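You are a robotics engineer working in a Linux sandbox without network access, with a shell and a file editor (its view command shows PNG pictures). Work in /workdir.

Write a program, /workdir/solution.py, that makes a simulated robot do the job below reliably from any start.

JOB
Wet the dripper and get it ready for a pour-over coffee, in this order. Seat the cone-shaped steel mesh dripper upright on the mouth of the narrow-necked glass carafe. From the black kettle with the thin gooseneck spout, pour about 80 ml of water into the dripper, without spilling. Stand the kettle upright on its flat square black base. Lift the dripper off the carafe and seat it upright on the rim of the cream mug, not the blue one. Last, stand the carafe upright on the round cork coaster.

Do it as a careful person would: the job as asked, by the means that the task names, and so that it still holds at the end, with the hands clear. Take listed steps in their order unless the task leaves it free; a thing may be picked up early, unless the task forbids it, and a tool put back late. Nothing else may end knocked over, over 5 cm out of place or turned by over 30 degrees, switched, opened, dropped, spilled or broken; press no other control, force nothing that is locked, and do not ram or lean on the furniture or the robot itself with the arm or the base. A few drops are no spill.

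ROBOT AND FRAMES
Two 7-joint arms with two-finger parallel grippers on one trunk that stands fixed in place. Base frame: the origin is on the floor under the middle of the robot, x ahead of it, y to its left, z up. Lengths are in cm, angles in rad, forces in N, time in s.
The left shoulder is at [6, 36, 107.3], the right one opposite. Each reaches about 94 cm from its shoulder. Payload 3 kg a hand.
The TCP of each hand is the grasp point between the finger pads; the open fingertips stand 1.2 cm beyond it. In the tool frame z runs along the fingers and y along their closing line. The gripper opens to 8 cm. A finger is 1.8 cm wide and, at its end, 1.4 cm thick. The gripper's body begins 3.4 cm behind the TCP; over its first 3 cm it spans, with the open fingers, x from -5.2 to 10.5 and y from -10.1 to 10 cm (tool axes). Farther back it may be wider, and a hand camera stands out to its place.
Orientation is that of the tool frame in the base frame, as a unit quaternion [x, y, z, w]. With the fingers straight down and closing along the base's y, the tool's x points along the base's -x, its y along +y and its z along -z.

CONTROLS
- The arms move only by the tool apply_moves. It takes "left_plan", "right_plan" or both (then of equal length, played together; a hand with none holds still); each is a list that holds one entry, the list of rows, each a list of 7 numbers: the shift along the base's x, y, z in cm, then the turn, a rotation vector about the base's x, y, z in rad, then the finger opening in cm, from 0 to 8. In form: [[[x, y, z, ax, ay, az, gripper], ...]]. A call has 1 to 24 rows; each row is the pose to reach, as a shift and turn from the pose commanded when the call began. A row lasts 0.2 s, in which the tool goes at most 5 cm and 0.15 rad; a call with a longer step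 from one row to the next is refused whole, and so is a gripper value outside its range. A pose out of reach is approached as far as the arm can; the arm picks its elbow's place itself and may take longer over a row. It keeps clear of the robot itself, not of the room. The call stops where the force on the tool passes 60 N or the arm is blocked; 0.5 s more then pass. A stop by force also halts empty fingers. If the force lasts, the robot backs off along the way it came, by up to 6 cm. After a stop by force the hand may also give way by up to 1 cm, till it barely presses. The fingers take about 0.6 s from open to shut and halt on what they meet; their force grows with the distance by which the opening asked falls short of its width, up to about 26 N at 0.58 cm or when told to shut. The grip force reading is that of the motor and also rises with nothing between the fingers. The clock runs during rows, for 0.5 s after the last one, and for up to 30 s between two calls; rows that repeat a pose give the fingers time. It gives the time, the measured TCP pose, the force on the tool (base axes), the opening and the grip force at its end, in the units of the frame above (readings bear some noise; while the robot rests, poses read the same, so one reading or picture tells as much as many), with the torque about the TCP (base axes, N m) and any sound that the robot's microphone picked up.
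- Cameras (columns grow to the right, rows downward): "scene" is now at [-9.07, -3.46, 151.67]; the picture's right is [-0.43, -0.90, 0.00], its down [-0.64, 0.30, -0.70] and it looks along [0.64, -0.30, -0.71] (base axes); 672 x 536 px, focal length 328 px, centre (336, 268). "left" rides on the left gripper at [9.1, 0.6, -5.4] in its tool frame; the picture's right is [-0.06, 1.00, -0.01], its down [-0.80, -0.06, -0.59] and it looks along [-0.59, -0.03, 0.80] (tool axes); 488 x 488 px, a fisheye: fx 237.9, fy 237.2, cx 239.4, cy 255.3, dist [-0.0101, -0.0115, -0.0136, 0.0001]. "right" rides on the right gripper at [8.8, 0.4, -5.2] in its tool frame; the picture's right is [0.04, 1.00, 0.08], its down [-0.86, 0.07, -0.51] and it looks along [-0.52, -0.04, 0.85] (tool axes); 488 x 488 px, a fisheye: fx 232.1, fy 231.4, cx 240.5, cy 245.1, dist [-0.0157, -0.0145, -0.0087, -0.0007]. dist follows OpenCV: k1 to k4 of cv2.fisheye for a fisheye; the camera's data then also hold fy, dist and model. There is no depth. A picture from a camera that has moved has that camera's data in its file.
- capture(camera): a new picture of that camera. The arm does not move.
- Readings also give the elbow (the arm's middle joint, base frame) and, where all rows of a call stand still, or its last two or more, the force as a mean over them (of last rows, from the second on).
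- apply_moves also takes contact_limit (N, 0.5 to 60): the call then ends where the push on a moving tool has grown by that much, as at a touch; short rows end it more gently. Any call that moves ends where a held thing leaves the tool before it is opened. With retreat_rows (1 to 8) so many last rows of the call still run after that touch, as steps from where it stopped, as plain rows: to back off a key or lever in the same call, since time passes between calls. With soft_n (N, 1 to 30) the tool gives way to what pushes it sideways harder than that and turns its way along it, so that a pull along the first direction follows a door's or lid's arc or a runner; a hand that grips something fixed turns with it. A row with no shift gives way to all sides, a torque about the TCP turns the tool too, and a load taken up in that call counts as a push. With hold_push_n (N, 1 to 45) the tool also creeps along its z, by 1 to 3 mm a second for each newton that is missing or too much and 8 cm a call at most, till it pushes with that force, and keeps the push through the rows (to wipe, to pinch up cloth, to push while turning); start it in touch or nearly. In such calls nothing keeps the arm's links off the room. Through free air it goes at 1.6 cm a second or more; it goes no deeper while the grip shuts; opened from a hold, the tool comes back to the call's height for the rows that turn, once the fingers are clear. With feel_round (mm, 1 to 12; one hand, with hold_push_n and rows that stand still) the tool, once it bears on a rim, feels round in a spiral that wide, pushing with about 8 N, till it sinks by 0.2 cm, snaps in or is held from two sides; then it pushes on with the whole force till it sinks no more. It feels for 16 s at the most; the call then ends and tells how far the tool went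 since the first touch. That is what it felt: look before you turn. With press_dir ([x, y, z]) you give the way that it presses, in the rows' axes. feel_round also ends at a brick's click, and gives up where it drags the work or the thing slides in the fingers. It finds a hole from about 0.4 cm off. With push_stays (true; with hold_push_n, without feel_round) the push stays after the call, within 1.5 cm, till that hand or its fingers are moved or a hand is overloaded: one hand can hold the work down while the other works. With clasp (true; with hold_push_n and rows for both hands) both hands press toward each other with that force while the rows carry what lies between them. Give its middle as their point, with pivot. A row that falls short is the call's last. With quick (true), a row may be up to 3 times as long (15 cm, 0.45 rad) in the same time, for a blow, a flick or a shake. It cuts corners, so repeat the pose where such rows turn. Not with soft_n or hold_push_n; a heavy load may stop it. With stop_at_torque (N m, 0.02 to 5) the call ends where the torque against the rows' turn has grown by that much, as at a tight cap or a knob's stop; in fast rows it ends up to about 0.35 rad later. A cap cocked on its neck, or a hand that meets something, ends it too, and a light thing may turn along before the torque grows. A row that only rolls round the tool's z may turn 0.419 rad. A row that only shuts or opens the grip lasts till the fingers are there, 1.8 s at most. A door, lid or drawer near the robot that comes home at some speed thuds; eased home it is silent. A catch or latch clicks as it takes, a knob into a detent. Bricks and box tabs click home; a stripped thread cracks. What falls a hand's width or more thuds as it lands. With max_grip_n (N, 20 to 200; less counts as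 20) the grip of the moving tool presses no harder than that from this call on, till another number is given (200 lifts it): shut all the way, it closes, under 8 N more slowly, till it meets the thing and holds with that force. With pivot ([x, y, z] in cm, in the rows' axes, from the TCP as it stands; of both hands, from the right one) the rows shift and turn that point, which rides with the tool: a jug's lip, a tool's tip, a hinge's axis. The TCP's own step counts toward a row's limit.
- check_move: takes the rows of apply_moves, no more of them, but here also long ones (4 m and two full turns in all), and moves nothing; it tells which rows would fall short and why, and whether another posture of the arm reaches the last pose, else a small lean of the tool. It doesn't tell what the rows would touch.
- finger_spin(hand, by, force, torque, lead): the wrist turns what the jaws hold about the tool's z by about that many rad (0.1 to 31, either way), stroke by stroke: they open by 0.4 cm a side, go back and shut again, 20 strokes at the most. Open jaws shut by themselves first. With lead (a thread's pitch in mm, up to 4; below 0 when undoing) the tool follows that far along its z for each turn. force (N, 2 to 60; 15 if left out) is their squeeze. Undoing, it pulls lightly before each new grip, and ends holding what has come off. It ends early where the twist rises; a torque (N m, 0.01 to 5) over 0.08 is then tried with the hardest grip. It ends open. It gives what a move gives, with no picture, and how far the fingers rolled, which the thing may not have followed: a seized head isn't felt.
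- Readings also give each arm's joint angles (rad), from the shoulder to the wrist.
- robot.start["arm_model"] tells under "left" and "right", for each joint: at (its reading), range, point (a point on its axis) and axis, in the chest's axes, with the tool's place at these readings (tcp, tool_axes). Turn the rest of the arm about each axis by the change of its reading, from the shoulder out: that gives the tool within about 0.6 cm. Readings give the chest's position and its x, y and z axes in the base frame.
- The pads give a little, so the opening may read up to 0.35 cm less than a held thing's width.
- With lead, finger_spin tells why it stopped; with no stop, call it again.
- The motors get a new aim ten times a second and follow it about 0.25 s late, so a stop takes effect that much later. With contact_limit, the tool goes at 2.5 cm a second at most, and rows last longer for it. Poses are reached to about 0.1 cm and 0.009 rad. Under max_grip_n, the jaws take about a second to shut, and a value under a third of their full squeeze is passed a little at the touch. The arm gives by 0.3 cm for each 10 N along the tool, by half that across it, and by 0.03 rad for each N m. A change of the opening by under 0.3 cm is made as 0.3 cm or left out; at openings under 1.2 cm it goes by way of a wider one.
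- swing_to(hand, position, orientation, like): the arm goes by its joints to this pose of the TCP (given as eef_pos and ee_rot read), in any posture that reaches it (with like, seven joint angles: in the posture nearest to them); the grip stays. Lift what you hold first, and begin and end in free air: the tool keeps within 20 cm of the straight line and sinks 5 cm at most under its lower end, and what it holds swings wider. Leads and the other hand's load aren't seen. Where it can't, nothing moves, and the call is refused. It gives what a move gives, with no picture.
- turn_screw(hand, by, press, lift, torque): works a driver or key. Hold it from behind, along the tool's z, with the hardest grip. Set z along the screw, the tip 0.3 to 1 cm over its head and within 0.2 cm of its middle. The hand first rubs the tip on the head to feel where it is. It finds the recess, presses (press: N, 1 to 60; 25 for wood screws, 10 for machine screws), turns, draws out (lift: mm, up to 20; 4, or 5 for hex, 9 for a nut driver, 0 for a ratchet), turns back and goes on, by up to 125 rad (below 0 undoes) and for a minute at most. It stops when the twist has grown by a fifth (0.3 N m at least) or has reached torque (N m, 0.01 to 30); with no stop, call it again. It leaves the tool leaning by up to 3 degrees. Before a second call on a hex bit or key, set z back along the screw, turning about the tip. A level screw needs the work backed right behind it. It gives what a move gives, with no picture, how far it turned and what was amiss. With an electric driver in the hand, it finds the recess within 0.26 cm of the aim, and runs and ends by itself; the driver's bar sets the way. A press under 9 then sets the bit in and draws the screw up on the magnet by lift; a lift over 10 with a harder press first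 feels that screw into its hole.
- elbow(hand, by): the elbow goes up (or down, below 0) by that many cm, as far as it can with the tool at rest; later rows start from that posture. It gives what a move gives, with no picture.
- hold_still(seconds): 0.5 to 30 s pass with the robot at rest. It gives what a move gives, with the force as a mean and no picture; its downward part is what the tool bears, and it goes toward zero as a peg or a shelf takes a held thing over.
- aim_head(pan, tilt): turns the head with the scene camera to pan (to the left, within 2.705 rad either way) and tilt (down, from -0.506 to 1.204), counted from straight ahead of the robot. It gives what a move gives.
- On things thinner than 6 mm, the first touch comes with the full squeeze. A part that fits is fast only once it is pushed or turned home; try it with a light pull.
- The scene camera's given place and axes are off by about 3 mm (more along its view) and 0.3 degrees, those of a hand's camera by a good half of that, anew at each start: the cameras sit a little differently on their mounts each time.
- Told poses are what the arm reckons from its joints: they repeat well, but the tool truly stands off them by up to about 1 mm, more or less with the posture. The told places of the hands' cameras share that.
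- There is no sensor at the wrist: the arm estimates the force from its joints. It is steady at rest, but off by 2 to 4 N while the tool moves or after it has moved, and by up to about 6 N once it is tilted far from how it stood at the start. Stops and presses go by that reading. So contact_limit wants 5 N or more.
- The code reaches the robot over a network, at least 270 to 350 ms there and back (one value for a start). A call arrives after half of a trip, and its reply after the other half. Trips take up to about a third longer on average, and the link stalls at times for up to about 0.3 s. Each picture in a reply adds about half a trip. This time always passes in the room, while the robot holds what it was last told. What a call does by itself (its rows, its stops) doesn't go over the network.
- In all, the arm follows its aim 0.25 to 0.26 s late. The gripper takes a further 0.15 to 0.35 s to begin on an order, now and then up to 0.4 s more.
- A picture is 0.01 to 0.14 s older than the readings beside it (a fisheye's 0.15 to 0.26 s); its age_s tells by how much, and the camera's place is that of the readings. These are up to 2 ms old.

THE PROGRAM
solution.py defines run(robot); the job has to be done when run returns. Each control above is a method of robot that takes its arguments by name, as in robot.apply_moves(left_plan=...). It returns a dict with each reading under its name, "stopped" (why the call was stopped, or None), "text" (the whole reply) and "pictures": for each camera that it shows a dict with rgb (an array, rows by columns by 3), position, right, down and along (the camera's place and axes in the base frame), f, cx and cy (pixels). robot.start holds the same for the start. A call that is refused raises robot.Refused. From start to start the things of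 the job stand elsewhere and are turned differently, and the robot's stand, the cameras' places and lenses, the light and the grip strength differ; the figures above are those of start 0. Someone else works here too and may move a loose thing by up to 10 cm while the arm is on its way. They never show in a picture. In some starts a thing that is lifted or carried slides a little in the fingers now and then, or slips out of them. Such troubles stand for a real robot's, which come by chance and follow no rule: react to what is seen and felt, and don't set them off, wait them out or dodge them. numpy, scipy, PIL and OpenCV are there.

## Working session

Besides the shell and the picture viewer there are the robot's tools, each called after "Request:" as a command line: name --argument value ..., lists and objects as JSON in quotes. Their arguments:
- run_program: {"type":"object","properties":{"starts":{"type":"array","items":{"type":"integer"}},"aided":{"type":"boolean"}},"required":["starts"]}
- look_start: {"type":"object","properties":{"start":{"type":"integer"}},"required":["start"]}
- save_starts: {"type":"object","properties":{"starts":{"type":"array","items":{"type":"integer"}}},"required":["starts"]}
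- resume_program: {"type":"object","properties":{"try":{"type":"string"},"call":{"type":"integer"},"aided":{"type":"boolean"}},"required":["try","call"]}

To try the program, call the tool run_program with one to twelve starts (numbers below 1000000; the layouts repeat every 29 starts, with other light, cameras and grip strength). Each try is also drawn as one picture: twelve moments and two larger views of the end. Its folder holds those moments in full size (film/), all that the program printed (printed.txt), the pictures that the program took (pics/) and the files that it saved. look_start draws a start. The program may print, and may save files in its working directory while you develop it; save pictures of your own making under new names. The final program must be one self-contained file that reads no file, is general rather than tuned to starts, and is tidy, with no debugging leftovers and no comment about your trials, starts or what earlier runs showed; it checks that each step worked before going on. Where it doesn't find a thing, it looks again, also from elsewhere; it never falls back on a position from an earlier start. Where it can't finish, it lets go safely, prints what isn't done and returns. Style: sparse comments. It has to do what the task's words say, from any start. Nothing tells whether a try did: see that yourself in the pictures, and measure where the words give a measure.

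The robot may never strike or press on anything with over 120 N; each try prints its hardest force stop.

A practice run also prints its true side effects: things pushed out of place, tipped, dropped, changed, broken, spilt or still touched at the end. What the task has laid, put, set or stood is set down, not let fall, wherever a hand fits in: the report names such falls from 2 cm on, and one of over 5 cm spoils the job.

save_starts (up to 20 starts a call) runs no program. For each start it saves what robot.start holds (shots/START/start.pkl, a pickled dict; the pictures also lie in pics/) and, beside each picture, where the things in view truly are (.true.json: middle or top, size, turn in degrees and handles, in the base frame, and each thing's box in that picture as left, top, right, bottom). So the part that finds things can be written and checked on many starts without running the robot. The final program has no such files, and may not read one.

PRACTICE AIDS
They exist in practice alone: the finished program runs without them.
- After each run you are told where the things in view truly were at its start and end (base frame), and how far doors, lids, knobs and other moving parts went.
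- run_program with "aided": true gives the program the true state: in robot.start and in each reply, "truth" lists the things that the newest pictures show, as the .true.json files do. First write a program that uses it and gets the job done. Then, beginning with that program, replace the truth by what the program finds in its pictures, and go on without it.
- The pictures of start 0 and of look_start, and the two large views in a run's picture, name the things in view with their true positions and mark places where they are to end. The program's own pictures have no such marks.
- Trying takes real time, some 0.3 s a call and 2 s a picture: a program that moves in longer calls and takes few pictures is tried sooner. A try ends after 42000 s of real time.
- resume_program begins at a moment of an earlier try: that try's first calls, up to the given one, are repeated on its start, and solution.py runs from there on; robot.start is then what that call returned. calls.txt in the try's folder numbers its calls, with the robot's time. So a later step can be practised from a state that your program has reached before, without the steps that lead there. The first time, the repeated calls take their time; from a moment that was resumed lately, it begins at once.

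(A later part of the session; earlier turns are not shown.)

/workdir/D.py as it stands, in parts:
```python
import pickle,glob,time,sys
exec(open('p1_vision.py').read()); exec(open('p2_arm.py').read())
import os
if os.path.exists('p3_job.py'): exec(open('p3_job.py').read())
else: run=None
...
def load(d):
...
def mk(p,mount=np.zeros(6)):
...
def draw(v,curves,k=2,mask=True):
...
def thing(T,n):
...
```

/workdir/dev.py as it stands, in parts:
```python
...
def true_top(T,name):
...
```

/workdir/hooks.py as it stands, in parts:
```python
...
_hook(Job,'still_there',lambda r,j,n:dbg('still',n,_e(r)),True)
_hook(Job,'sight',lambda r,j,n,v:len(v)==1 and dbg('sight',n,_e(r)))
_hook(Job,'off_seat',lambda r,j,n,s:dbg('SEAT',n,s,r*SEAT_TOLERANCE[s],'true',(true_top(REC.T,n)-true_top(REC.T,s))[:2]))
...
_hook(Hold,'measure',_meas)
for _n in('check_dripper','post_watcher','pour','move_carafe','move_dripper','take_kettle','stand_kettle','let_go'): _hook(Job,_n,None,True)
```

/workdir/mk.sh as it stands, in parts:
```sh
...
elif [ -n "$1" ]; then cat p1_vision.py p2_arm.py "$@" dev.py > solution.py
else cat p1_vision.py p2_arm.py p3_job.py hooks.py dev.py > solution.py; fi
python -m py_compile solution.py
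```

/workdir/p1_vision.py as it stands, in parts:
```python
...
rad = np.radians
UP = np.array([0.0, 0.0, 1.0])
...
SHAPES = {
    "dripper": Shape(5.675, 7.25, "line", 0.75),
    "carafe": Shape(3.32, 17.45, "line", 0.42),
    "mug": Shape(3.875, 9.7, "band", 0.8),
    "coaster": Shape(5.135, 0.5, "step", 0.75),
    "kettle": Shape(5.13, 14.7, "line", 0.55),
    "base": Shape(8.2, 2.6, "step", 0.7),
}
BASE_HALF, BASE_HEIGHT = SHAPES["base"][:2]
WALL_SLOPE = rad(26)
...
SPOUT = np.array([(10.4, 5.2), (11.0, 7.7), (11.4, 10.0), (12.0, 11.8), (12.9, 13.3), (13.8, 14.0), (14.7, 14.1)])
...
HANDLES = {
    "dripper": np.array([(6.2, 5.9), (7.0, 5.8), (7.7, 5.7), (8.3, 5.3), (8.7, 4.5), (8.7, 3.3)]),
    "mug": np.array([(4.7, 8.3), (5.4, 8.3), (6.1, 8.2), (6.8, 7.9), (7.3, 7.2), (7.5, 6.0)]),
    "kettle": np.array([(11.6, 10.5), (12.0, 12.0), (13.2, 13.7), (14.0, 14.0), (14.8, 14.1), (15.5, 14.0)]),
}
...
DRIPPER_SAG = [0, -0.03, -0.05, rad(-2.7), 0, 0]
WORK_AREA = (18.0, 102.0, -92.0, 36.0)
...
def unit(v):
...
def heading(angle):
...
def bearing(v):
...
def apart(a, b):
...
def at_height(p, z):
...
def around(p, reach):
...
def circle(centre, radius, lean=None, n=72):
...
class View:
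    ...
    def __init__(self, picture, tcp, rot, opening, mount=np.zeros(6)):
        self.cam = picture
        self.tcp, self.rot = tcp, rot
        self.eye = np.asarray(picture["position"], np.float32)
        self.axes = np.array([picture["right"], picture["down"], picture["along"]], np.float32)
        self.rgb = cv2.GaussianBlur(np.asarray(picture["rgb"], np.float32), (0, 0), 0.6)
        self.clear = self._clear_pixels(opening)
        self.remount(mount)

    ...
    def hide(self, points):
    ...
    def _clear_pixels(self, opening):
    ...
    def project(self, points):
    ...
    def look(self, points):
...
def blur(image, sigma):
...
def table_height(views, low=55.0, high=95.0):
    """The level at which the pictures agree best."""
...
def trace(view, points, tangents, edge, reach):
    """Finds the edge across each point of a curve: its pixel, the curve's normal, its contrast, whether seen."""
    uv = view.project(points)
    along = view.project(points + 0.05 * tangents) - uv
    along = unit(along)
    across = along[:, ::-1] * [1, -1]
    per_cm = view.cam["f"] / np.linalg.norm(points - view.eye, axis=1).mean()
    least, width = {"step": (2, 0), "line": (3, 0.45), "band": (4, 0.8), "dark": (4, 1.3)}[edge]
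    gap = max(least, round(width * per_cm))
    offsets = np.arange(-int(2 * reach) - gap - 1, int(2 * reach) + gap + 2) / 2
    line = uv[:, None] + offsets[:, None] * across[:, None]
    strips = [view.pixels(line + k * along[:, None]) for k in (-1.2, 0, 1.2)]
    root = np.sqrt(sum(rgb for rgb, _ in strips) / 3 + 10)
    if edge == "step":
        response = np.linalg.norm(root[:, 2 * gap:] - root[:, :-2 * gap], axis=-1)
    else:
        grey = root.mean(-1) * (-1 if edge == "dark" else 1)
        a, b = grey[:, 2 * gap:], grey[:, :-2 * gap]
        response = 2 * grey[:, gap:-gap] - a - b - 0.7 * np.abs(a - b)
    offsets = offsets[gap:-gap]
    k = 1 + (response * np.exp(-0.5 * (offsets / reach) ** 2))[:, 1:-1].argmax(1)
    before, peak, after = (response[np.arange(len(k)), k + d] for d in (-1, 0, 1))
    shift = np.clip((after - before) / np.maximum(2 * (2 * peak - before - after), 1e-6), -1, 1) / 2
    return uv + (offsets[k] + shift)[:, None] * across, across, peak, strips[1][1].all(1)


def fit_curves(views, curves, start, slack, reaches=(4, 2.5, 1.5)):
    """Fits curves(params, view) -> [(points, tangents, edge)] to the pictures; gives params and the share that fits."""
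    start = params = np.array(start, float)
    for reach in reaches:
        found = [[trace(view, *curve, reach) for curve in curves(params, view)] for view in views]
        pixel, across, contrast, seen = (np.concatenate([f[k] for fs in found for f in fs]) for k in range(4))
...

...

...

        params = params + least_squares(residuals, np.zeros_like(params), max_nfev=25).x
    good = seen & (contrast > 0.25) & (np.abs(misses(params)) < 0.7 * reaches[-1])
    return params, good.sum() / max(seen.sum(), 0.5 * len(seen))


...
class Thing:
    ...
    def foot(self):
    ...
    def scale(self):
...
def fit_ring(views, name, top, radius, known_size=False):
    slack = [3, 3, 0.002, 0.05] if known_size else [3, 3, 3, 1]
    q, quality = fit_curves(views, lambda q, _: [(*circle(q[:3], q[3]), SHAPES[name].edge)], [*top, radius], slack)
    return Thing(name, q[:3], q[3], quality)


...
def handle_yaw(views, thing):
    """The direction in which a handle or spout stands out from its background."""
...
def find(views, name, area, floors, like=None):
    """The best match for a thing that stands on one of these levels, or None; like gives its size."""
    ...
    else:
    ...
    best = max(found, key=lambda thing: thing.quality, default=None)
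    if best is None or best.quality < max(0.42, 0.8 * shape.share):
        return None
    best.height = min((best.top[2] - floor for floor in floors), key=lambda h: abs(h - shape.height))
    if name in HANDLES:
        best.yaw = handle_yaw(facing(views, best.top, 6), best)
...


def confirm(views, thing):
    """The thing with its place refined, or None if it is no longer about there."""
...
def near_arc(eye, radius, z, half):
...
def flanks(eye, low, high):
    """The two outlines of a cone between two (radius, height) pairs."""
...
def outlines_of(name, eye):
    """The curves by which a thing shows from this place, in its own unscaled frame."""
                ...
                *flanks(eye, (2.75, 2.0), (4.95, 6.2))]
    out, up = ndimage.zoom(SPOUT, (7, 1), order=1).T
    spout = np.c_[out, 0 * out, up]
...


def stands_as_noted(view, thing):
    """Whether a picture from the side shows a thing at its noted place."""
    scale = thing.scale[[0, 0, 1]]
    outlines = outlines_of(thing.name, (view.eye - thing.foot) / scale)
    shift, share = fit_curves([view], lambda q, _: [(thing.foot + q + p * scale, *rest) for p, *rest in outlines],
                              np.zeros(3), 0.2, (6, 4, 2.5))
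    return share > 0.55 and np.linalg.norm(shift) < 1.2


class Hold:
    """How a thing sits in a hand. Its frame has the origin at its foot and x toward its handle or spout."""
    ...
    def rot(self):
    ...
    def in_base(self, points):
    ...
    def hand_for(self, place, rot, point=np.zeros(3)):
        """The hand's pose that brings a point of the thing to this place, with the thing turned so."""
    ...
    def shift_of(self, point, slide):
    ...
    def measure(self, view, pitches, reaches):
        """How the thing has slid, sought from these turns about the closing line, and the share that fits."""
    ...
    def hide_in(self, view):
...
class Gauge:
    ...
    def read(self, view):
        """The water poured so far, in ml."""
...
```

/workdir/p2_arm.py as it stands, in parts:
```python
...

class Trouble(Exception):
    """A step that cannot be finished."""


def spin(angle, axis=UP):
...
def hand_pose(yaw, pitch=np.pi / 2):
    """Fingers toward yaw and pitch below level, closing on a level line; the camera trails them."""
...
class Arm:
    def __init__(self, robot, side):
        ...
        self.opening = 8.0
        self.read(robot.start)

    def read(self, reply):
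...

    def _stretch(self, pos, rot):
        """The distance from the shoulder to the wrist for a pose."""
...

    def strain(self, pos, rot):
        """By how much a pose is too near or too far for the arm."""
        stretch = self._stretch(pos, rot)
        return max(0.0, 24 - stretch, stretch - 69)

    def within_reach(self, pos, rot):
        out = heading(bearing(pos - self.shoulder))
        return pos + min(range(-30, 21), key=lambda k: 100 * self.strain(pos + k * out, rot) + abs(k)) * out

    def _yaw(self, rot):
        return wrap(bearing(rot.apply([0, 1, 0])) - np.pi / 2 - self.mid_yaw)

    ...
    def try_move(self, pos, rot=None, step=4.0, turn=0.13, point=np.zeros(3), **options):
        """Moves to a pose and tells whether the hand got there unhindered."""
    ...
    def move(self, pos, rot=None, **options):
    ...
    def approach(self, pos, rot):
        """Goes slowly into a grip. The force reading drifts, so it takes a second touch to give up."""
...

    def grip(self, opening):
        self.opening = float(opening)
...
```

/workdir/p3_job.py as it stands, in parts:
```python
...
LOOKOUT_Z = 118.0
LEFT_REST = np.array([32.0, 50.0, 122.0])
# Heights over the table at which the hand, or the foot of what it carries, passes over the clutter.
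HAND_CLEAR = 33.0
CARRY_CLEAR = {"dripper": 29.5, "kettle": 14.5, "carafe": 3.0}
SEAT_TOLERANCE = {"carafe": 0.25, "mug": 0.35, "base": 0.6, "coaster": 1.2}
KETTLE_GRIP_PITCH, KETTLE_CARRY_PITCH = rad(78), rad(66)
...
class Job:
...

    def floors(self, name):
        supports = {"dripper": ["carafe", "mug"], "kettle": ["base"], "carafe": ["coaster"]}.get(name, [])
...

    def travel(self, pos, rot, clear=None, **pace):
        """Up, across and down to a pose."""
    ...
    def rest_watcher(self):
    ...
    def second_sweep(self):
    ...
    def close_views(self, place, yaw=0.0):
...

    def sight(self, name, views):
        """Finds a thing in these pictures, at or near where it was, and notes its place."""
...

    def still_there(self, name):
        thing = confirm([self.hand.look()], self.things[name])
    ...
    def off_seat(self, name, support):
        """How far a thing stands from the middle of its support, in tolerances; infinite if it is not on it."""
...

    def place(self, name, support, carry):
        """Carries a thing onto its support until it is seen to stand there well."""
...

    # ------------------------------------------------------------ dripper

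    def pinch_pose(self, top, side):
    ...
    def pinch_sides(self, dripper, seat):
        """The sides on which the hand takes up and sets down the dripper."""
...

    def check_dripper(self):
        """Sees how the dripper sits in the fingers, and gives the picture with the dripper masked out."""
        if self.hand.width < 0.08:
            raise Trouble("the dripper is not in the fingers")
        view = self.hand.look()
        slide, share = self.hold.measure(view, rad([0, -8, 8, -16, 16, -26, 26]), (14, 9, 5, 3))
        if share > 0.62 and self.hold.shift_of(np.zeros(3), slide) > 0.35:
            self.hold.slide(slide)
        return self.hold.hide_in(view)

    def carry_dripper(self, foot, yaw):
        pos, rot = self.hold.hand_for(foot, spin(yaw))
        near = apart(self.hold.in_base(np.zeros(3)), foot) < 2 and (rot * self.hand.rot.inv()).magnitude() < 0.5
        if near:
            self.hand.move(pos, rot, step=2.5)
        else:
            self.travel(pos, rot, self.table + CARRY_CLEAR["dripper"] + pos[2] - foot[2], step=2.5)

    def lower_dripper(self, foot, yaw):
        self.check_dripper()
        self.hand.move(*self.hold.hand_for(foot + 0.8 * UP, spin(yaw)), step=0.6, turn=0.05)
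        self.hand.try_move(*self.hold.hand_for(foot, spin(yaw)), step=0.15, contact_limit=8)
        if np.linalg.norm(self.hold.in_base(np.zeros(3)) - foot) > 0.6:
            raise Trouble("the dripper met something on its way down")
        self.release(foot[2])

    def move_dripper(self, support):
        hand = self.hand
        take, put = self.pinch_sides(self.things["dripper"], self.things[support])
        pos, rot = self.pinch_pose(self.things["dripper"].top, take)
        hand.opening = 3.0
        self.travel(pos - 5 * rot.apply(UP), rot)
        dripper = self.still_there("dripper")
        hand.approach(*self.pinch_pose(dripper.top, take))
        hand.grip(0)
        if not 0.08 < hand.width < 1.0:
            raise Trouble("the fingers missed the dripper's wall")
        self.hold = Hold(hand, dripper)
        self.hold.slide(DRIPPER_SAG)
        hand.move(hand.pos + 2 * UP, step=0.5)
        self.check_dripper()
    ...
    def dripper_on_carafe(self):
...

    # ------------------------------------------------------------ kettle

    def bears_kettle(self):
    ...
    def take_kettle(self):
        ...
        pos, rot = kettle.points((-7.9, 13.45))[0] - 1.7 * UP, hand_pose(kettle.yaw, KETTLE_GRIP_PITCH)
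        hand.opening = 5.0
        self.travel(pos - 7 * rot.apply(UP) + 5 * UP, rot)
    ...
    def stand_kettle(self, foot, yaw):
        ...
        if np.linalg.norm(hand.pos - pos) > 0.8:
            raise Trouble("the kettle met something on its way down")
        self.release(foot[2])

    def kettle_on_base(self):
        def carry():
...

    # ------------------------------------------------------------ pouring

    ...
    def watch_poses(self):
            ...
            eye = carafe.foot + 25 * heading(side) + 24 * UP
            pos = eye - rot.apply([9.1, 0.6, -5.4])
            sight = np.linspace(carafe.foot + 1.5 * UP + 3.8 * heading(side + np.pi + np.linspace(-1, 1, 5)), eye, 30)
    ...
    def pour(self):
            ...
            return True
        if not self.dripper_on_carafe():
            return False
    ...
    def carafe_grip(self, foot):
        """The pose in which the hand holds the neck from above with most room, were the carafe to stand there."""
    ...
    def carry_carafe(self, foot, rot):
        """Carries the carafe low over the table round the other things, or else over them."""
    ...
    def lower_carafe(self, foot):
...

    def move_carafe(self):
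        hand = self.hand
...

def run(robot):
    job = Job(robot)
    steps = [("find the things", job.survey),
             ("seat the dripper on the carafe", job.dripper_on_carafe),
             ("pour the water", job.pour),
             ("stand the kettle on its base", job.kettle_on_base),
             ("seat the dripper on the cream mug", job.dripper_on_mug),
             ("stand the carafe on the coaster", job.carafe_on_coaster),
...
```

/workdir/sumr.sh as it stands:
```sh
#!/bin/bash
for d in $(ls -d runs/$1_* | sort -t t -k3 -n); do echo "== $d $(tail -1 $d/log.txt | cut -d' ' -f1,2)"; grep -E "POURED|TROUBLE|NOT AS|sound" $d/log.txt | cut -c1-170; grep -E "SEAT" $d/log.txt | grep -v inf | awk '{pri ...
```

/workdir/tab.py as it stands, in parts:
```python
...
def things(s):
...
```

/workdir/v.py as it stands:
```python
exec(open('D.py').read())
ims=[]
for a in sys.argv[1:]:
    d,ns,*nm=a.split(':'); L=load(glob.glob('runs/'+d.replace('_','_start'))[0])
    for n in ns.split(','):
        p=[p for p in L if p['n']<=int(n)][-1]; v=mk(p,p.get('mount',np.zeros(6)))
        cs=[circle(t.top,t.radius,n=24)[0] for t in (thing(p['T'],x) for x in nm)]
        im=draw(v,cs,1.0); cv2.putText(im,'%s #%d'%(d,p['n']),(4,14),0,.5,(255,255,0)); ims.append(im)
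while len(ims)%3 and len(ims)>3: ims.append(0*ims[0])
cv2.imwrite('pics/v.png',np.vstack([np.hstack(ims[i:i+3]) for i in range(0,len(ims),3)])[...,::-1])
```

View /workdir/pics/v.png

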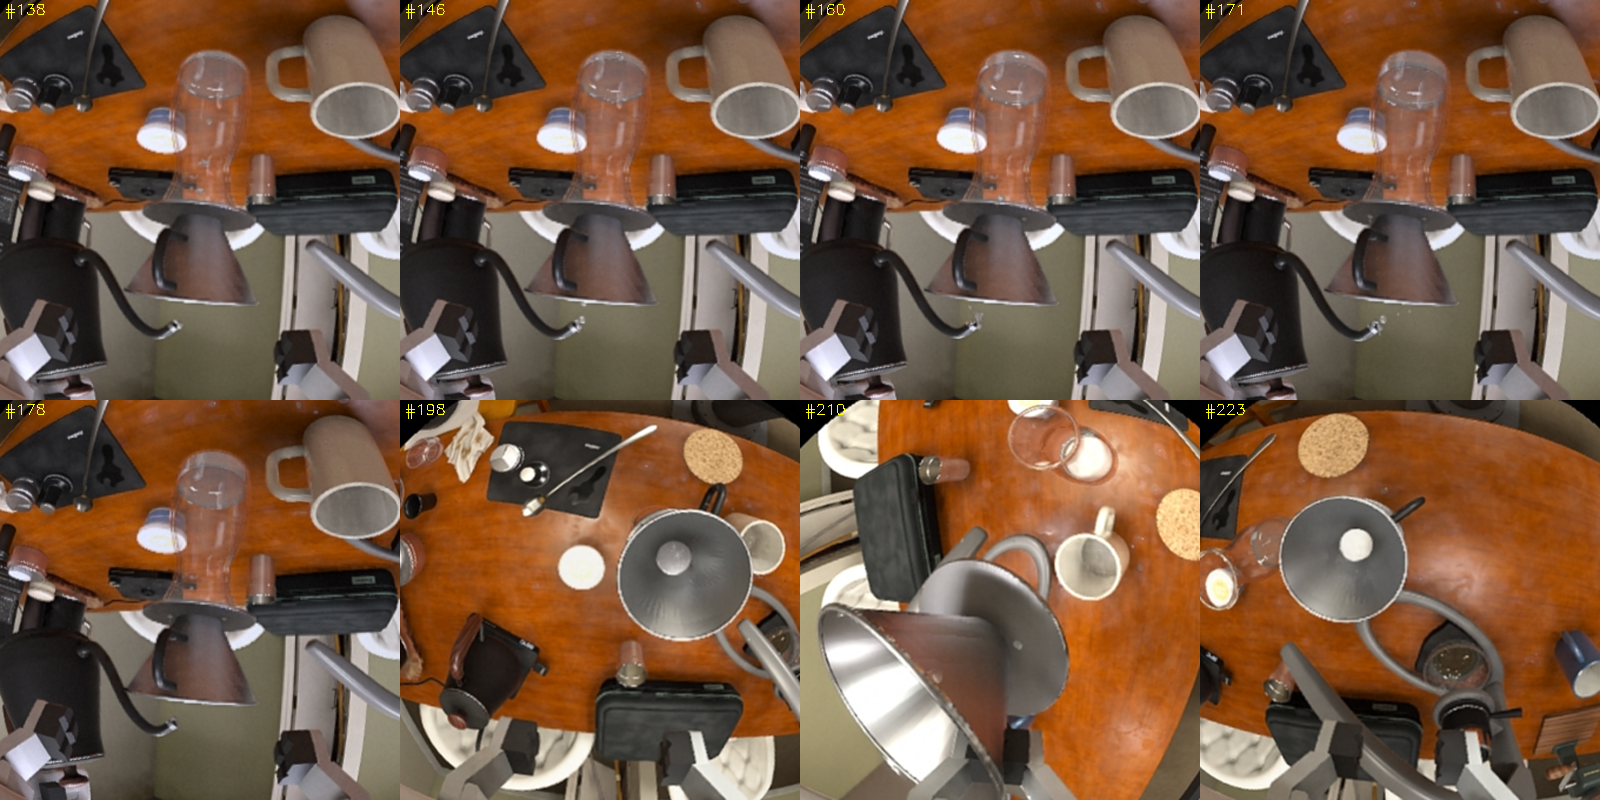

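```bash
cd /workdir && cat > ed.py <<'EOF'
def edit(f,*pairs):
    s=open(f).read()
    for a,b in zip(pairs[::2],pairs[1::2]):
        assert s.count(a)==1,(f,s.count(a),a)
        s=s.replace(a,b)
    open(f,'w').write(s)
def between(f,a,b,new):
    s=open(f).read(); i=s.index(a); j=s.index(b,i)
    open(f,'w').write(s[:i]+new+s[j:])
EOF
python - <<'EOF'
from ed import *
edit('p1_vision.py',
'7.25, "line", 0.75)','7.25, "line", 0.48)','17.45, "line", 0.42)','17.45, "glass", 0.47)','"band", 0.8)','"band", 0.6)','14.7, "line", 0.55)','14.7, "line", 0.4)',
'''        self.rgb = cv2.GaussianBlur(np.asarray(picture["rgb"], np.float32), (0, 0), 0.6)
        self.clear = self._clear_pixels(opening)
''','''        self.rgb = blur(np.asarray(picture["rgb"], np.float32), 0.6)
        self.clear = self._clear_pixels(opening)
        self.rgb *= np.clip(96 / self.rgb[self.clear > 0].mean(), 0.95, 3)
''',
'''    least, width = {"step": (2, 0), "line": (3, 0.45), "band": (4, 0.8), "dark": (4, 1.3)}[edge]
''','''    least, width, tone = EDGES[edge]
''',
'grey = root.mean(-1) * (-1 if edge == "dark" else 1)','grey = root @ tone',
'''BASE_HALF, BASE_HEIGHT''' + ' =','''# Kinds of edge: least width in pixels, width in cm, and the colour in which a line stands out.
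GREY = np.full(3, 1 / 3)
EDGES = {"step": (2, 0, None), "line": (3, 0.45, GREY), "band": (4, 0.8, GREY), "dark": (4, 1.3, -GREY),
         "glass": (3, 0.4, np.array([-0.8, 0.2, 1.4]))}
BASE_HALF, BASE_HEIGHT =''',
'''    best.height = min((best.top[2] - floor for floor in floors), key=lambda h: abs(h - shape.height))
''','''    best.height = like.height if like else best.top[2] - floors[0]
''',
'max(0.42, 0.8 * shape.share)','shape.share',
'''    out, up = ndimage.zoom(SPOUT''','''    if name == "carafe":
        return [near_arc(eye, 3.9, 0.3, 1.5), *flanks(eye, (4.15, 2.0), (4.1, 7.0))]
    if name == "mug":
        return [near_arc(eye, 3.7, 0.1, 1.4), *flanks(eye, (3.9, 1.0), (4.0, 5.0))]
    out, up = ndimage.zoom(SPOUT''')
between('p2_arm.py','    def _stretch','    def within_reach','''    def strain(self, pos, rot):
        """By how much a pose is too near or too far for the arm, or bends its wrist back too far."""
        along = rot.apply(UP)
        flange = pos - 21 * along - self.shoulder
        wrist = flange - 8.8 * unit(flange - (flange @ along) * along)
        stretch, out = np.linalg.norm(wrist), heading(bearing(wrist))
        fold = np.arccos(np.clip((FOREARM ** 2 + stretch ** 2 - UPPER_ARM ** 2) / (2 * FOREARM * stretch), -1, 1))
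        bend = np.arctan2(-wrist[2], wrist @ out) + fold - np.arctan2(-along[2], along @ out)
        return max(0.0, 24 - stretch, stretch - 69, 20 * (bend - 0.1))

''')
edit('p2_arm.py','class Trouble(','UPPER_ARM, FOREARM = 32.7, 39.3\nCAMERA = np.array([9.0, 0.5, -5.3])\n\n\nclass Trouble(',
'''        self.read(robot.start)
''','''        self.first_joints = list(map(float, robot.start[f"{side}_joint angles"]))
        self.read(robot.start)
''',
'''    def grip(self''','''    def unwind(self, pos, rot):
        """Goes to a pose in free air, in a posture like the first."""
        self.try_move(pos, rot)
        self.read(self.robot.swing_to(hand=self.side, position=pos.tolist(), orientation=rot.as_quat().tolist(),
                                      like=self.first_joints))

    def grip(self''')
EOF
cat > t17.py <<'EOF'
exec(open('D.py').read())
from multiprocessing import Pool
def one(d):
    L=load(d); rng=np.random.default_rng(0); out=[]
    def sh(): return heading(rng.uniform(0,7))*rng.uniform(2,9)
    def st(view,t,x):
        sc=t.scale[[0,0,1]]; o=outlines_of(t.name,(view.eye-t.foot-x)/sc)
        q,s=fit_curves([view],lambda q,_:[(t.foot+x+q+p*sc,*r) for p,*r in o],np.zeros(3),.2,(6,4,2.5)); 
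        q,s2=fit_curves([view],lambda q,_:[(t.foot+x+q+p*sc,*r) for p,*r in o],np.zeros(3),.2,(4,2.5,1.5)); return s,s2
    for p in L:
        if p['tag']=='check_dripper':
            dr=thing(p['T'],'dripper')
            for n in('carafe','mug'):
                c=thing(p['T'],n)
                if apart(dr.top,c.top)<2 and dr.foot[2]<c.top[2]+3:
                    v=mk(p,p['mount']); a=st(v,c,0); b=np.max([st(v,c,sh()) for _ in range(4)],0)
                    out+=[('side '+n,a[0],b[0]),('side2 '+n,a[1],b[1])]
        if p['tag'].startswith('still'):
            n=p['tag'].split()[1]; t=thing(p['T'],n); v=[mk(p,p['mount'])]
            out.append((p['tag'],fit_ring(v,n,t.top,t.radius,True).quality,max(fit_ring(v,n,t.top+sh(),t.radius,True).quality for _ in range(4))))
    seen=set()
    for p,q in zip(L,L[1:]):
        if p['tag']==q['tag'] and p['tag'].startswith('locate') and q['n']==p['n']+2:
            n=p['tag'].split()[1]; t=thing(q['T'],n); v=[mk(x,x['mount']) for x in(p,q)]
            key=(n,*np.round(t.top/3))
            if key in seen or apart(v[0].eye,t.top)>13: continue
            seen.add(key)
            out.append((p['tag'],fit_ring(v,n,t.top,t.radius,True).quality,max(fit_ring(v,n,t.top+sh(),t.radius,True).quality for _ in range(4))))
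            SHAPES[n]=SHAPES[n]._replace(share=0)
            f=find(v,n,around(t.top,20),[t.foot[2]],t); 
            for x in v: x.hide(np.r_[circle(t.top,t.radius+.6)[0]])
            g=find(v,n,around(t.top,20),[t.foot[2]],t)
            out.append(('find '+n,f.quality*(apart(f.top,t.top)<.6),g.quality if g else 0))
            if out[-1][1]<.6: print(d[-3:],p['n'],out[-1])
    return out
R=sum(Pool().map(one,glob.glob(sys.argv[1])),[])
for k in sorted({r[0] for r in R}):
    a=np.array([r[1:] for r in R if r[0]==k]); print(k,len(a),'true',np.percentile(a[:,0],[0,10,50]),'false',np.percentile(a[:,1],[50,90,100]))
EOF
OMP_NUM_THREADS=1 python t17.py 'runs/01[24]_*' 2>&1 | tail -32
```

```text
find carafe 19 true [0.62 0.7  0.88] false [0.23 0.28 0.33]
find coaster 9 true [0.98 0.98 0.99] false [0.44 0.5  0.58]
find dripper 36 true [0.88 0.94 0.99] false [0.   0.03 0.08]
find kettle 9 true [0.91 0.92 0.95] false [0.13 0.31 0.33]
locate carafe 19 true [0.62 0.71 0.84] false [0.17 0.23 0.26]
locate coaster 9 true [0.98 0.98 0.99] false [0.53 0.59 0.61]
locate dripper 36 true [0.88 0.94 0.99] false [0.11 0.16 0.19]
locate kettle 9 true [0.87 0.89 0.92] false [0.16 0.17 0.17]
side carafe 26 true [0.77 0.91 0.94] false [0.65 0.75 0.83]
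side mug 11 true [0.85 0.85 0.92] false [0.71 0.79 0.85]
side2 carafe 26 true [0.71 0.86 0.94] false [0.54 0.69 0.77]
side2 mug 11 true [0.62 0.71 0.87] false [0.54 0.62 0.83]
still_there carafe 9 true [0.61 0.67 0.78] false [0.25 0.35 0.43]
still_there dripper 49 true [0.45 0.67 0.79] false [0.17 0.21 0.26]
still_there kettle 10 true [0.54 0.57 0.63] false [0.21 0.24 0.3 ]
```

```bash
cd /workdir && python - <<'EOF'
from ed import *
edit('p1_vision.py',
'''    q, quality = fit_curves(views, lambda q, _: [(*circle(q[:3], q[3]), SHAPES[name].edge)], [*top, radius], slack)
''','''    zoom = max(1.0, 22 / max(np.linalg.norm(view.eye - top) for view in views))
    q, quality = fit_curves(views, lambda q, _: [(*circle(q[:3], q[3]), SHAPES[name].edge)], [*top, radius], slack,
                            zoom * np.array([4, 2.5, 1.5]))
''')
EOF
cat > t18.py <<'EOF'
exec(open('D.py').read())
from multiprocessing import Pool
def one(d):
    L=load(d); rng=np.random.default_rng(0); out=[]
    def sh(): return heading(rng.uniform(0,7))*rng.uniform(3,9)
    def st(view,t,x):
        sc=t.scale[[0,0,1]]; o=outlines_of(t.name,(view.eye-t.foot-x)/sc)
        cv=lambda q,_:[(t.foot+x+q+p*sc,*r) for p,*r in o]
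        q,s=fit_curves([view],cv,np.zeros(3),.2,(5,3,2)); res=[s]
        for reach,tol,con in((8,2,.25),(12,2.5,.25),(8,2,.7),(2.5,1.75,.7),(2.5,1.75,1.0)):
            g=[]
            for c in cv(q,0):
                px,ac,pk,seen=trace(view,*c,reach); g+=list(((abs(((view.project(c[0])-px)*ac).sum(1))<tol)&(pk>con))[seen])
            res.append(np.mean(g) if g else 0)
        return np.array(res)*(np.linalg.norm(q)<1.2)
    for p in L:
        if p['tag']=='check_dripper':
            dr=thing(p['T'],'dripper')
            for n in('carafe','mug'):
                c=thing(p['T'],n)
                if apart(dr.top,c.top)<2 and dr.foot[2]<c.top[2]+3:
                    v=mk(p,p['mount']); out+=[('side %s %d'%(n,k),a,b) for k,(a,b) in enumerate(zip(st(v,c,0),np.max([st(v,c,sh()) for _ in range(2)],0)))]
        if p['tag']=='post_watcher':
            c=thing(p['T'],'dripper'); v=mk(p); out+=[('side dripper %d'%k,a,b) for k,(a,b) in enumerate(zip(st(v,c,0),np.max([st(v,c,sh()) for _ in range(4)],0)))]
        if p['tag'].startswith('still'):
            n=p['tag'].split()[1]; t=thing(p['T'],n); v=[mk(p,p['mount'])]
            out.append((p['tag'],fit_ring(v,n,t.top,t.radius,True).quality,max(fit_ring(v,n,t.top+sh(),t.radius,True).quality for _ in range(4))))
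    return out
R=sum(Pool().map(one,glob.glob(sys.argv[1])),[])
for k in sorted({r[0] for r in R}):
    a=np.array([r[1:] for r in R if r[0]==k]); print(k,len(a),'true',np.percentile(a[:,0],[0,10,50]),'false',np.percentile(a[:,1],[50,90,100]))
EOF
OMP_NUM_THREADS=1 python t18.py 'runs/01[24]_*' 2>&1 | tail -32
```

```text
side carafe 0 26 true [0.77 0.92 0.94] false [0.54 0.7  0.83]
side carafe 1 26 true [0.52 0.56 0.81] false [0.38 0.59 0.77]
side carafe 2 26 true [0.35 0.49 0.69] false [0.38 0.58 0.73]
side carafe 3 26 true [0.48 0.55 0.8 ] false [0.29 0.48 0.77]
side carafe 4 26 true [0.73 0.8  0.92] false [0.35 0.51 0.75]
side carafe 5 26 true [0.52 0.59 0.88] false [0.26 0.49 0.73]
side dripper 0 9 true [0.62 0.65 0.73] false [0.5  0.65 0.72]
side dripper 1 9 true [0.58 0.65 0.74] false [0.46 0.58 0.68]
side dripper 2 9 true [0.62 0.62 0.78] false [0.43 0.55 0.61]
side dripper 3 9 true [0.52 0.54 0.67] false [0.41 0.52 0.6 ]
side dripper 4 9 true [0.55 0.6  0.71] false [0.44 0.54 0.62]
side dripper 5 9 true [0.55 0.56 0.64] false [0.4  0.51 0.59]
side mug 0 11 true [0.75 0.77 0.9 ] false [0.54 0.65 0.69]
side mug 1 11 true [0.73 0.77 0.81] false [0.48 0.63 0.63]
side mug 2 11 true [0.77 0.79 0.85] false [0.29 0.63 0.65]
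side mug 3 11 true [0.65 0.71 0.79] false [0.13 0.4  0.44]
side mug 4 11 true [0.75 0.79 0.88] false [0.17 0.42 0.42]
side mug 5 11 true [0.67 0.69 0.77] false [0.13 0.38 0.42]
still_there carafe 9 true [0.75 0.79 0.88] false [0.33 0.45 0.46]
still_there dripper 49 true [0.45 0.69 0.79] false [0.23 0.28 0.33]
still_there kettle 10 true [0.54 0.57 0.63] false [0.21 0.29 0.33]
```

```bash
cd /workdir && cat > t19.py <<'EOF'
exec(open('D.py').read())
ims=[]
for s in (100,104,106,110):
    L=load('runs/014_start%d'%s); p=[p for p in L if p['tag']=='pour' and p['cam']=='left'][-1]; v=mk(p); cs=[]
    for n in('dripper','carafe'):
        t=thing(p['T'],n); sc=t.scale[[0,0,1]]; cs+=[t.foot+c[0][::3]*sc for c in outlines_of(n,(v.eye-t.foot)/sc)]
    im=draw(v,cs,2,False); u=v.project(t.foot+13*UP)*2
    ims.append(cv2.getRectSubPix(im,(330,500),tuple(map(float,u))))
cv2.imwrite('pics/v.png',np.hstack(ims)[...,::-1])
EOF
python t19.py; sed -i 's|o=outlines_of(t.name,(view.eye-t.foot-x)/sc)|o=outlines_of(t.name,(view.eye-t.foot-x)/sc)[-3:]|' t18.py; OMP_NUM_THREADS=1 python t18.py 'runs/01[24]_*' 2>&1 | grep "side drip"
```

```text
side dripper 0 9 true [0.65 0.73 0.9 ] false [0.62 0.66 0.67]
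side dripper 1 9 true [0.58 0.65 0.75] false [0.37 0.43 0.44]
side dripper 2 9 true [0.63 0.65 0.71] false [0.33 0.4  0.4 ]
side dripper 3 9 true [0.58 0.64 0.73] false [0.33 0.37 0.4 ]
side dripper 4 9 true [0.73 0.79 0.88] false [0.4  0.51 0.54]
side dripper 5 9 true [0.73 0.76 0.88] false [0.33 0.42 0.42]
```

View /workdir/pics/v.png

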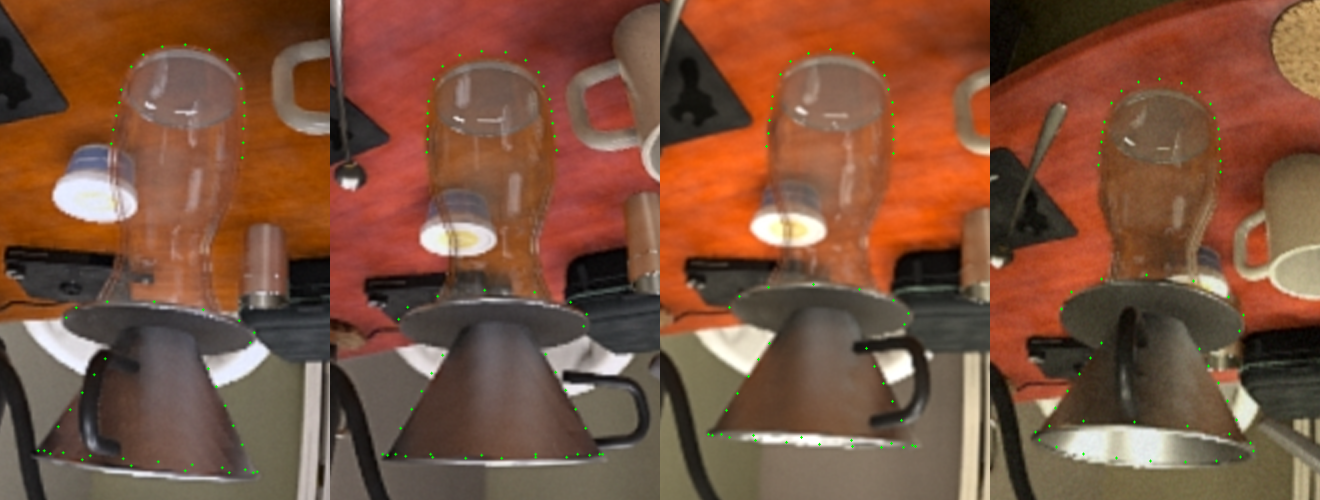

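```bash
cd /workdir && python - <<'EOF'
from ed import *
edit('p1_vision.py',
'def fit_curves(views, curves, start, slack, reaches=(4, 2.5, 1.5)):','def fit_curves(views, curves, start, slack, reaches=(4, 2.5, 1.5), faintest=0.25):',
'(contrast > 0.25)','(contrast > faintest)',
'''    outlines = outlines_of(thing.name, (view.eye - thing.foot) / scale)
''','''    outlines = [curve for curve in outlines_of(thing.name, (view.eye - thing.foot) / scale) if curve[2] == "step"]
''',
'''np.zeros(3), 0.2, (6, 4, 2.5))
    return share > 0.55''','''np.zeros(3), 0.2, (6, 4, 2.5), faintest=0.7)
    return share > 0.58''',
'17.45, "glass", 0.47)','17.45, "glass", 0.5)')
edit('p3_job.py',
'LEFT_REST = np.array([32.0, 50.0, 122.0])','LEFT_REST, RIGHT_REST = np.array([32.0, 50.0, 122.0]), np.array([42.0, -40.0, 120.0])',
'[9.1, 0.6, -5.4]','CAMERA')
between('p3_job.py','    def floors(','    def travel(','')
between('p3_job.py','    def sight(','    def still_there(','''    def search(self, name, views, area):
        """Seeks a thing that was seen before, on the table and on what it may stand on."""
        old, coaster = self.things[name], self.things["coaster"]
        supports = {"dripper": ["carafe", "mug"], "kettle": ["base"]}.get(name, [])
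        thing = find(views, name, area, [self.table] + [self.things[support].top[2] for support in supports], old)
        if name == "carafe" and (thing is None or apart(thing.top, coaster.top) < coaster.radius):
            return find(views, name, around(coaster.top, 9), [coaster.top[2]], old)
        return thing

    def sight(self, name, views):
        """Finds a thing in these pictures, at or near where it was, and notes its place."""
        old = self.things[name]
        thing = confirm(views, old) or self.search(name, views, around(old.top, 16 + old.radius))
        if thing is not None:
            self.things[name] = thing
        return thing

    def locate(self, name):
        """Looks for a thing from above, then from another side, then all over the table."""
        for yaw in (0.0, rad(90)):
            views = self.close_views(self.things[name].top, yaw)
            thing = self.sight(name, views)
            if thing is not None:
                if name in HANDLES:
                    thing.yaw = handle_yaw(views, thing)
                return thing
        thing = self.search(name, self.second_sweep(), WORK_AREA)
        if thing is None:
            raise Trouble(f"the {name} is not to be seen standing upright")
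        self.things[name] = thing
        return thing

''')
between('p3_job.py','    def place(','    # ------------------------------------------------------------ dripper','''    def place(self, name, support, take, put):
        """Carries a thing onto its support until it is seen to stand there well."""
        if self.hold is None and self.off_seat(name, support) < 1.7:
            return True
        for allowed in (1.0, 1.3, 1.7):
            if self.hold is None:
                take()
            put()
            if self.off_seat(name, support) < allowed:
                return True
        return False

    # ------------------------------------------------------------ holding and letting go

    def release(self, foot):
        """Opens the fingers on a thing that stands, notes where, and draws the hand out."""
        hand, thing = self.hand, self.hold.thing
        thing.top, thing.yaw = foot + thing.height * UP, bearing(self.hold.rot.apply([1, 0, 0]))
        self.things[thing.name], self.hold = thing, None
        hand.grip(OPENING[thing.name])
        hand.move(hand.pos - 6 * hand.ahead, step=1)

    def put_back(self):
        """Sets what the hand holds down where it came from."""
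        hand, thing = self.hand, self.hold.thing
        if thing.name == "kettle" and self.bears_kettle():
            self.stand_kettle(thing.foot, thing.yaw)
        elif thing.name == "dripper" and hand.width > 0.08:
            self.carry_dripper(thing.foot + 2 * UP, thing.yaw)
            self.lower_dripper(thing.foot + DRIPPER_GAP * UP, thing.yaw)
        elif thing.name == "carafe" and hand.width > 3:
            self.carry_carafe(thing.foot, hand.rot)
            self.lower_carafe(thing.foot)
        self.hold = None

    def let_go(self):
        """Empties the hand and takes both hands out of the way."""
        hand = self.hand
        if self.hold is not None:
            self.put_back()
        if hand.opening < 3:
            hand.grip(np.clip(hand.width + 3, 3, 8))
        if self.table is not None and hand.pos[2] < self.table + HAND_CLEAR - 1:
            hand.try_move(hand.pos - 4 * hand.ahead, step=1)
            hand.move(at_height(hand.pos, self.table + HAND_CLEAR + 2), step=2)
        self.rest_watcher()
        hand.unwind(RIGHT_REST, hand_pose(0))

''')
between('p3_job.py','    def check_dripper(','    # ------------------------------------------------------------ kettle','''    def check_dripper(self):
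        """Sees how the dripper sits in the fingers, and gives the picture."""
        if self.hand.width < 0.08:
            raise Trouble("the dripper is not in the fingers")
        view = self.hand.look()
        slide, share = self.hold.measure(view, rad([0, -8, 8, -16, 16, -26, 26]), (14, 9, 5, 3))
        if share > 0.62 and self.hold.shift_of(np.zeros(3), slide) > 0.6:
            self.hold.slide(slide)
        return view

    def take_dripper(self, support):
        hand = self.hand
        side = self.pinch_sides(self.things["dripper"], self.things[support])[0]
        pos, rot = self.pinch_pose(self.things["dripper"].top, side)
        hand.opening = OPENING["dripper"]
        self.travel(pos - 5 * rot.apply(UP), rot)
        dripper = self.still_there("dripper")
        hand.approach(*self.pinch_pose(dripper.top, side))
        hand.grip(0)
        if not 0.08 < hand.width < 1.0:
            raise Trouble("the fingers missed the dripper's wall")
        self.hold = Hold(hand, dripper)
        self.hold.slide(DRIPPER_SAG)
        hand.move(hand.pos + 2 * UP, step=0.5)
        self.check_dripper()

    def carry_dripper(self, foot, yaw):
        pos, rot = self.hold.hand_for(foot, spin(yaw))
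        near = apart(self.hold.in_base(np.zeros(3)), foot) < 2 and (rot * self.hand.rot.inv()).magnitude() < 0.5
        if near:
            self.hand.move(pos, rot, step=2.5)
        else:
            self.travel(pos, rot, self.table + CARRY_CLEAR["dripper"] + pos[2] - foot[2], step=2.5)

    def look_past_dripper(self, place, yaw):
        """Two pictures from right over a place, with the dripper held off to one side."""
        over = at_height(place, self.table + CARRY_CLEAR["dripper"] + 0.5)
        pos, rot = self.hold.hand_for(over, spin(yaw))
        out = at_height(pos + rot.apply(CAMERA) - over, 0)
        views = []
        for side in (-0.3, 0.3):
            self.carry_dripper(over - out + side * np.cross(UP, out), yaw)
            views.append(self.hold.hide_in(self.hand.look()))
        return views

    def lower_dripper(self, foot, yaw):
        self.hand.move(*self.hold.hand_for(foot + 0.8 * UP, spin(yaw)), step=0.6, turn=0.05)
        for _ in range(2):
            self.hand.try_move(*self.hold.hand_for(foot, spin(yaw)), step=0.15, contact_limit=8)
            if np.linalg.norm(self.hold.in_base(np.zeros(3)) - foot) < 0.6:
                return self.release(foot - DRIPPER_GAP * UP)
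        raise Trouble("the dripper met something on its way down")

    def put_dripper(self, support):
        hand, hold = self.hand, self.hold
        take, put = self.pinch_sides(self.things["dripper"], self.things[support])
        yaw = hold.thing.yaw + put - take
        tried = np.full(3, np.inf)
        for _ in range(4):
            aim = self.things[support].top
            seat = self.sight(support, self.look_past_dripper(aim, yaw))
            if seat is None:
                break
            if apart(seat.top, aim) > 2:
                continue
            self.check_dripper()
            # The last stretch comes in from the robot's side, clear of what may overhang the far side.
            near = seat.top + [-2.5, 0, 3]
            self.carry_dripper(near, yaw)
            hand.move(*hold.hand_for(seat.top + 2 * UP, spin(yaw)), step=1.5)
            if stands_as_noted(self.check_dripper(), seat) or apart(seat.top, tried) < 0.5:
                return self.lower_dripper(seat.top + DRIPPER_GAP * UP, yaw)
            hand.move(*hold.hand_for(near, spin(yaw)), step=1.5)
            tried = seat.top
        self.put_back()
        self.locate(support)

    def dripper_on(self, support):
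        return self.place("dripper", support, lambda: self.take_dripper(support), lambda: self.put_dripper(support))

''')
between('p3_job.py','    def kettle_on_base(','    # ------------------------------------------------------------ pouring','''    def put_kettle(self):
        top = self.things["base"].top
        self.stand_kettle(top, bearing(top - self.hand.shoulder) + rad(15))

    def kettle_on_base(self):
        return self.place("kettle", "base", self.take_kettle, self.put_kettle)

''')
between('p3_job.py','    def move_carafe(','def run(','''    def take_carafe(self):
        hand = self.hand
        if apart(self.things["carafe"].top, self.things["coaster"].top) > 5:
            self.locate("coaster")
        pos, rot = self.carafe_grip(self.things["carafe"].foot)
        hand.opening = OPENING["carafe"]
        self.travel(pos + 7.5 * UP, rot)
        carafe = self.still_there("carafe")
        hand.move(at_height(carafe.top, pos[2] + 4.5), rot)
        hand.approach(at_height(carafe.top, pos[2]), rot)
        hand.grip(0)
        if not 1.3 < hand.width / carafe.radius < 2.1:
            raise Trouble("the fingers missed the carafe's neck")
        self.hold = Hold(hand, carafe)
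        hand.move(hand.pos + 1.5 * UP, step=0.5)

    def put_carafe(self):
        for _ in range(3):
            aim = self.things["coaster"].top
            self.carry_carafe(aim, self.carafe_grip(aim)[1])
            if self.hand.width < 3:
                raise Trouble("the carafe is not in the fingers")
            coaster = self.sight("coaster", [self.hold.hide_in(self.hand.look())])
            if coaster is None:
                break
            if apart(coaster.top, aim) < 0.6:
                return self.lower_carafe(aim + 0.1 * UP)
        self.put_back()

    def carafe_on_coaster(self):
        return self.place("carafe", "coaster", self.take_carafe, self.put_carafe)

    def finish(self):
        done = self.kettle_on_base() and self.dripper_on("mug") and self.carafe_on_coaster()
        self.let_go()
        return done


''')
edit('p3_job.py',
'''"the kettle met something on its way down")
        self.release(foot[2])''','''"the kettle met something on its way down")
        self.release(foot)''',
'''                break
        self.release(foot[2])''','''                break
        self.release(foot)''',
'hand.opening = 5.0','hand.opening = OPENING["kettle"]',
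'if not self.dripper_on_carafe():','if not self.dripper_on("carafe"):',
'job.dripper_on_carafe)','lambda: job.dripper_on("carafe"))','job.dripper_on_mug)','lambda: job.dripper_on("mug"))',
'SEAT_TOLERANCE = {"carafe": 0.25, "mug": 0.35,','OPENING = {"dripper": 3.0, "kettle": 5.0, "carafe": 8.0}\nDRIPPER_GAP = 0.13\nSEAT_TOLERANCE = {"carafe": 0.3, "mug": 0.35,')
edit('hooks.py',"'move_carafe','move_dripper',","'take_carafe','put_carafe','take_dripper','put_dripper','look_past_dripper',",
"len(v)==1 and dbg","REC.tag[:3]=='put' and dbg")
EOF
./mk.sh
cat > t20.py <<'EOF'
exec(open('D.py').read())
from multiprocessing import Pool
def one(d):
    L=[p for p in load(d) if p['cam']=='right'][:8]; V=[mk(p) for p in L]; T=L[-1]['T']; z=table_height(V[:4]); o=d[-8:]+' dz %.1f'%(z-T['gooseneck kettle']['foot_top_z'][0])
    for n in SHAPES:
        SHAPES[n]=SHAPES[n]._replace(share=0); t=find(V,n,WORK_AREA,[z]); o+=' %s %.2f%s'%(n[:3],t.quality,'' if apart(t.top,true_top(T,n))<.8 else '!!')
    return o
print('\n'.join(Pool().map(one,sorted(sum((glob.glob(a) for a in sys.argv[1:]),[])))))
EOF
OMP_NUM_THREADS=1 python t20.py 'runs/014_*' 'runs/010_*'
```

```text
0_start1 dz 0.3 dri 0.93 car 0.86 mug 1.00 coa 0.99 ket 0.62 bas 0.97
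_start15 dz -0.2 dri 0.96 car 0.87 mug 0.93 coa 0.95 ket 0.94 bas 0.97
0_start2 dz 0.2 dri 0.85 car 0.73 mug 0.98 coa 1.00 ket 0.64 bas 0.96
_start23 dz 0.1 dri 0.98 car 0.81 mug 0.97 coa 1.00 ket 0.70 bas 0.95
0_start4 dz -0.1 dri 0.95 car 0.69 mug 1.00 coa 1.00 ket 0.83 bas 0.96
0_start8 dz -0.1 dri 0.94 car 0.88 mug 1.00 coa 0.98 ket 0.78 bas 0.95
start100 dz -0.3 dri 0.99 car 0.68 mug 1.00 coa 0.99 ket 0.82 bas 0.96
start101 dz 0.2 dri 0.92 car 0.91 mug 1.00 coa 1.00 ket 0.78 bas 0.98
start102 dz -0.2 dri 0.95 car 0.82 mug 0.97 coa 0.96 ket 0.91 bas 0.98
start103 dz -0.1 dri 0.97 car 0.85 mug 0.95 coa 0.98 ket 0.68 bas 0.97
start104 dz 0.3 dri 0.95 car 0.88 mug 1.00 coa 1.00 ket 0.67 bas 0.96
start105 dz 0.0 dri 0.93 car 0.75 mug 0.99 coa 1.00 ket 0.81 bas 0.98
start106 dz 0.2 dri 0.95 car 0.87 mug 1.00 coa 0.99 ket 0.67 bas 0.97
start107 dz -0.3 dri 0.98 car 0.85 mug 0.99 coa 1.00 ket 0.85 bas 0.95
start108 dz 0.3 dri 0.93 car 0.86 mug 0.99 coa 0.99 ket 0.75 bas 0.97
start109 dz 0.2 dri 0.92 car 0.77 mug 0.99 coa 0.99 ket 0.84 bas 0.99
start110 dz 0.3 dri 0.99 car 0.94 mug 1.00 coa 1.00 ket 0.69 bas 0.94
start111 dz 0.1 dri 0.92 car 0.70 mug 1.00 coa 1.00 ket 0.73 bas 0.92
```

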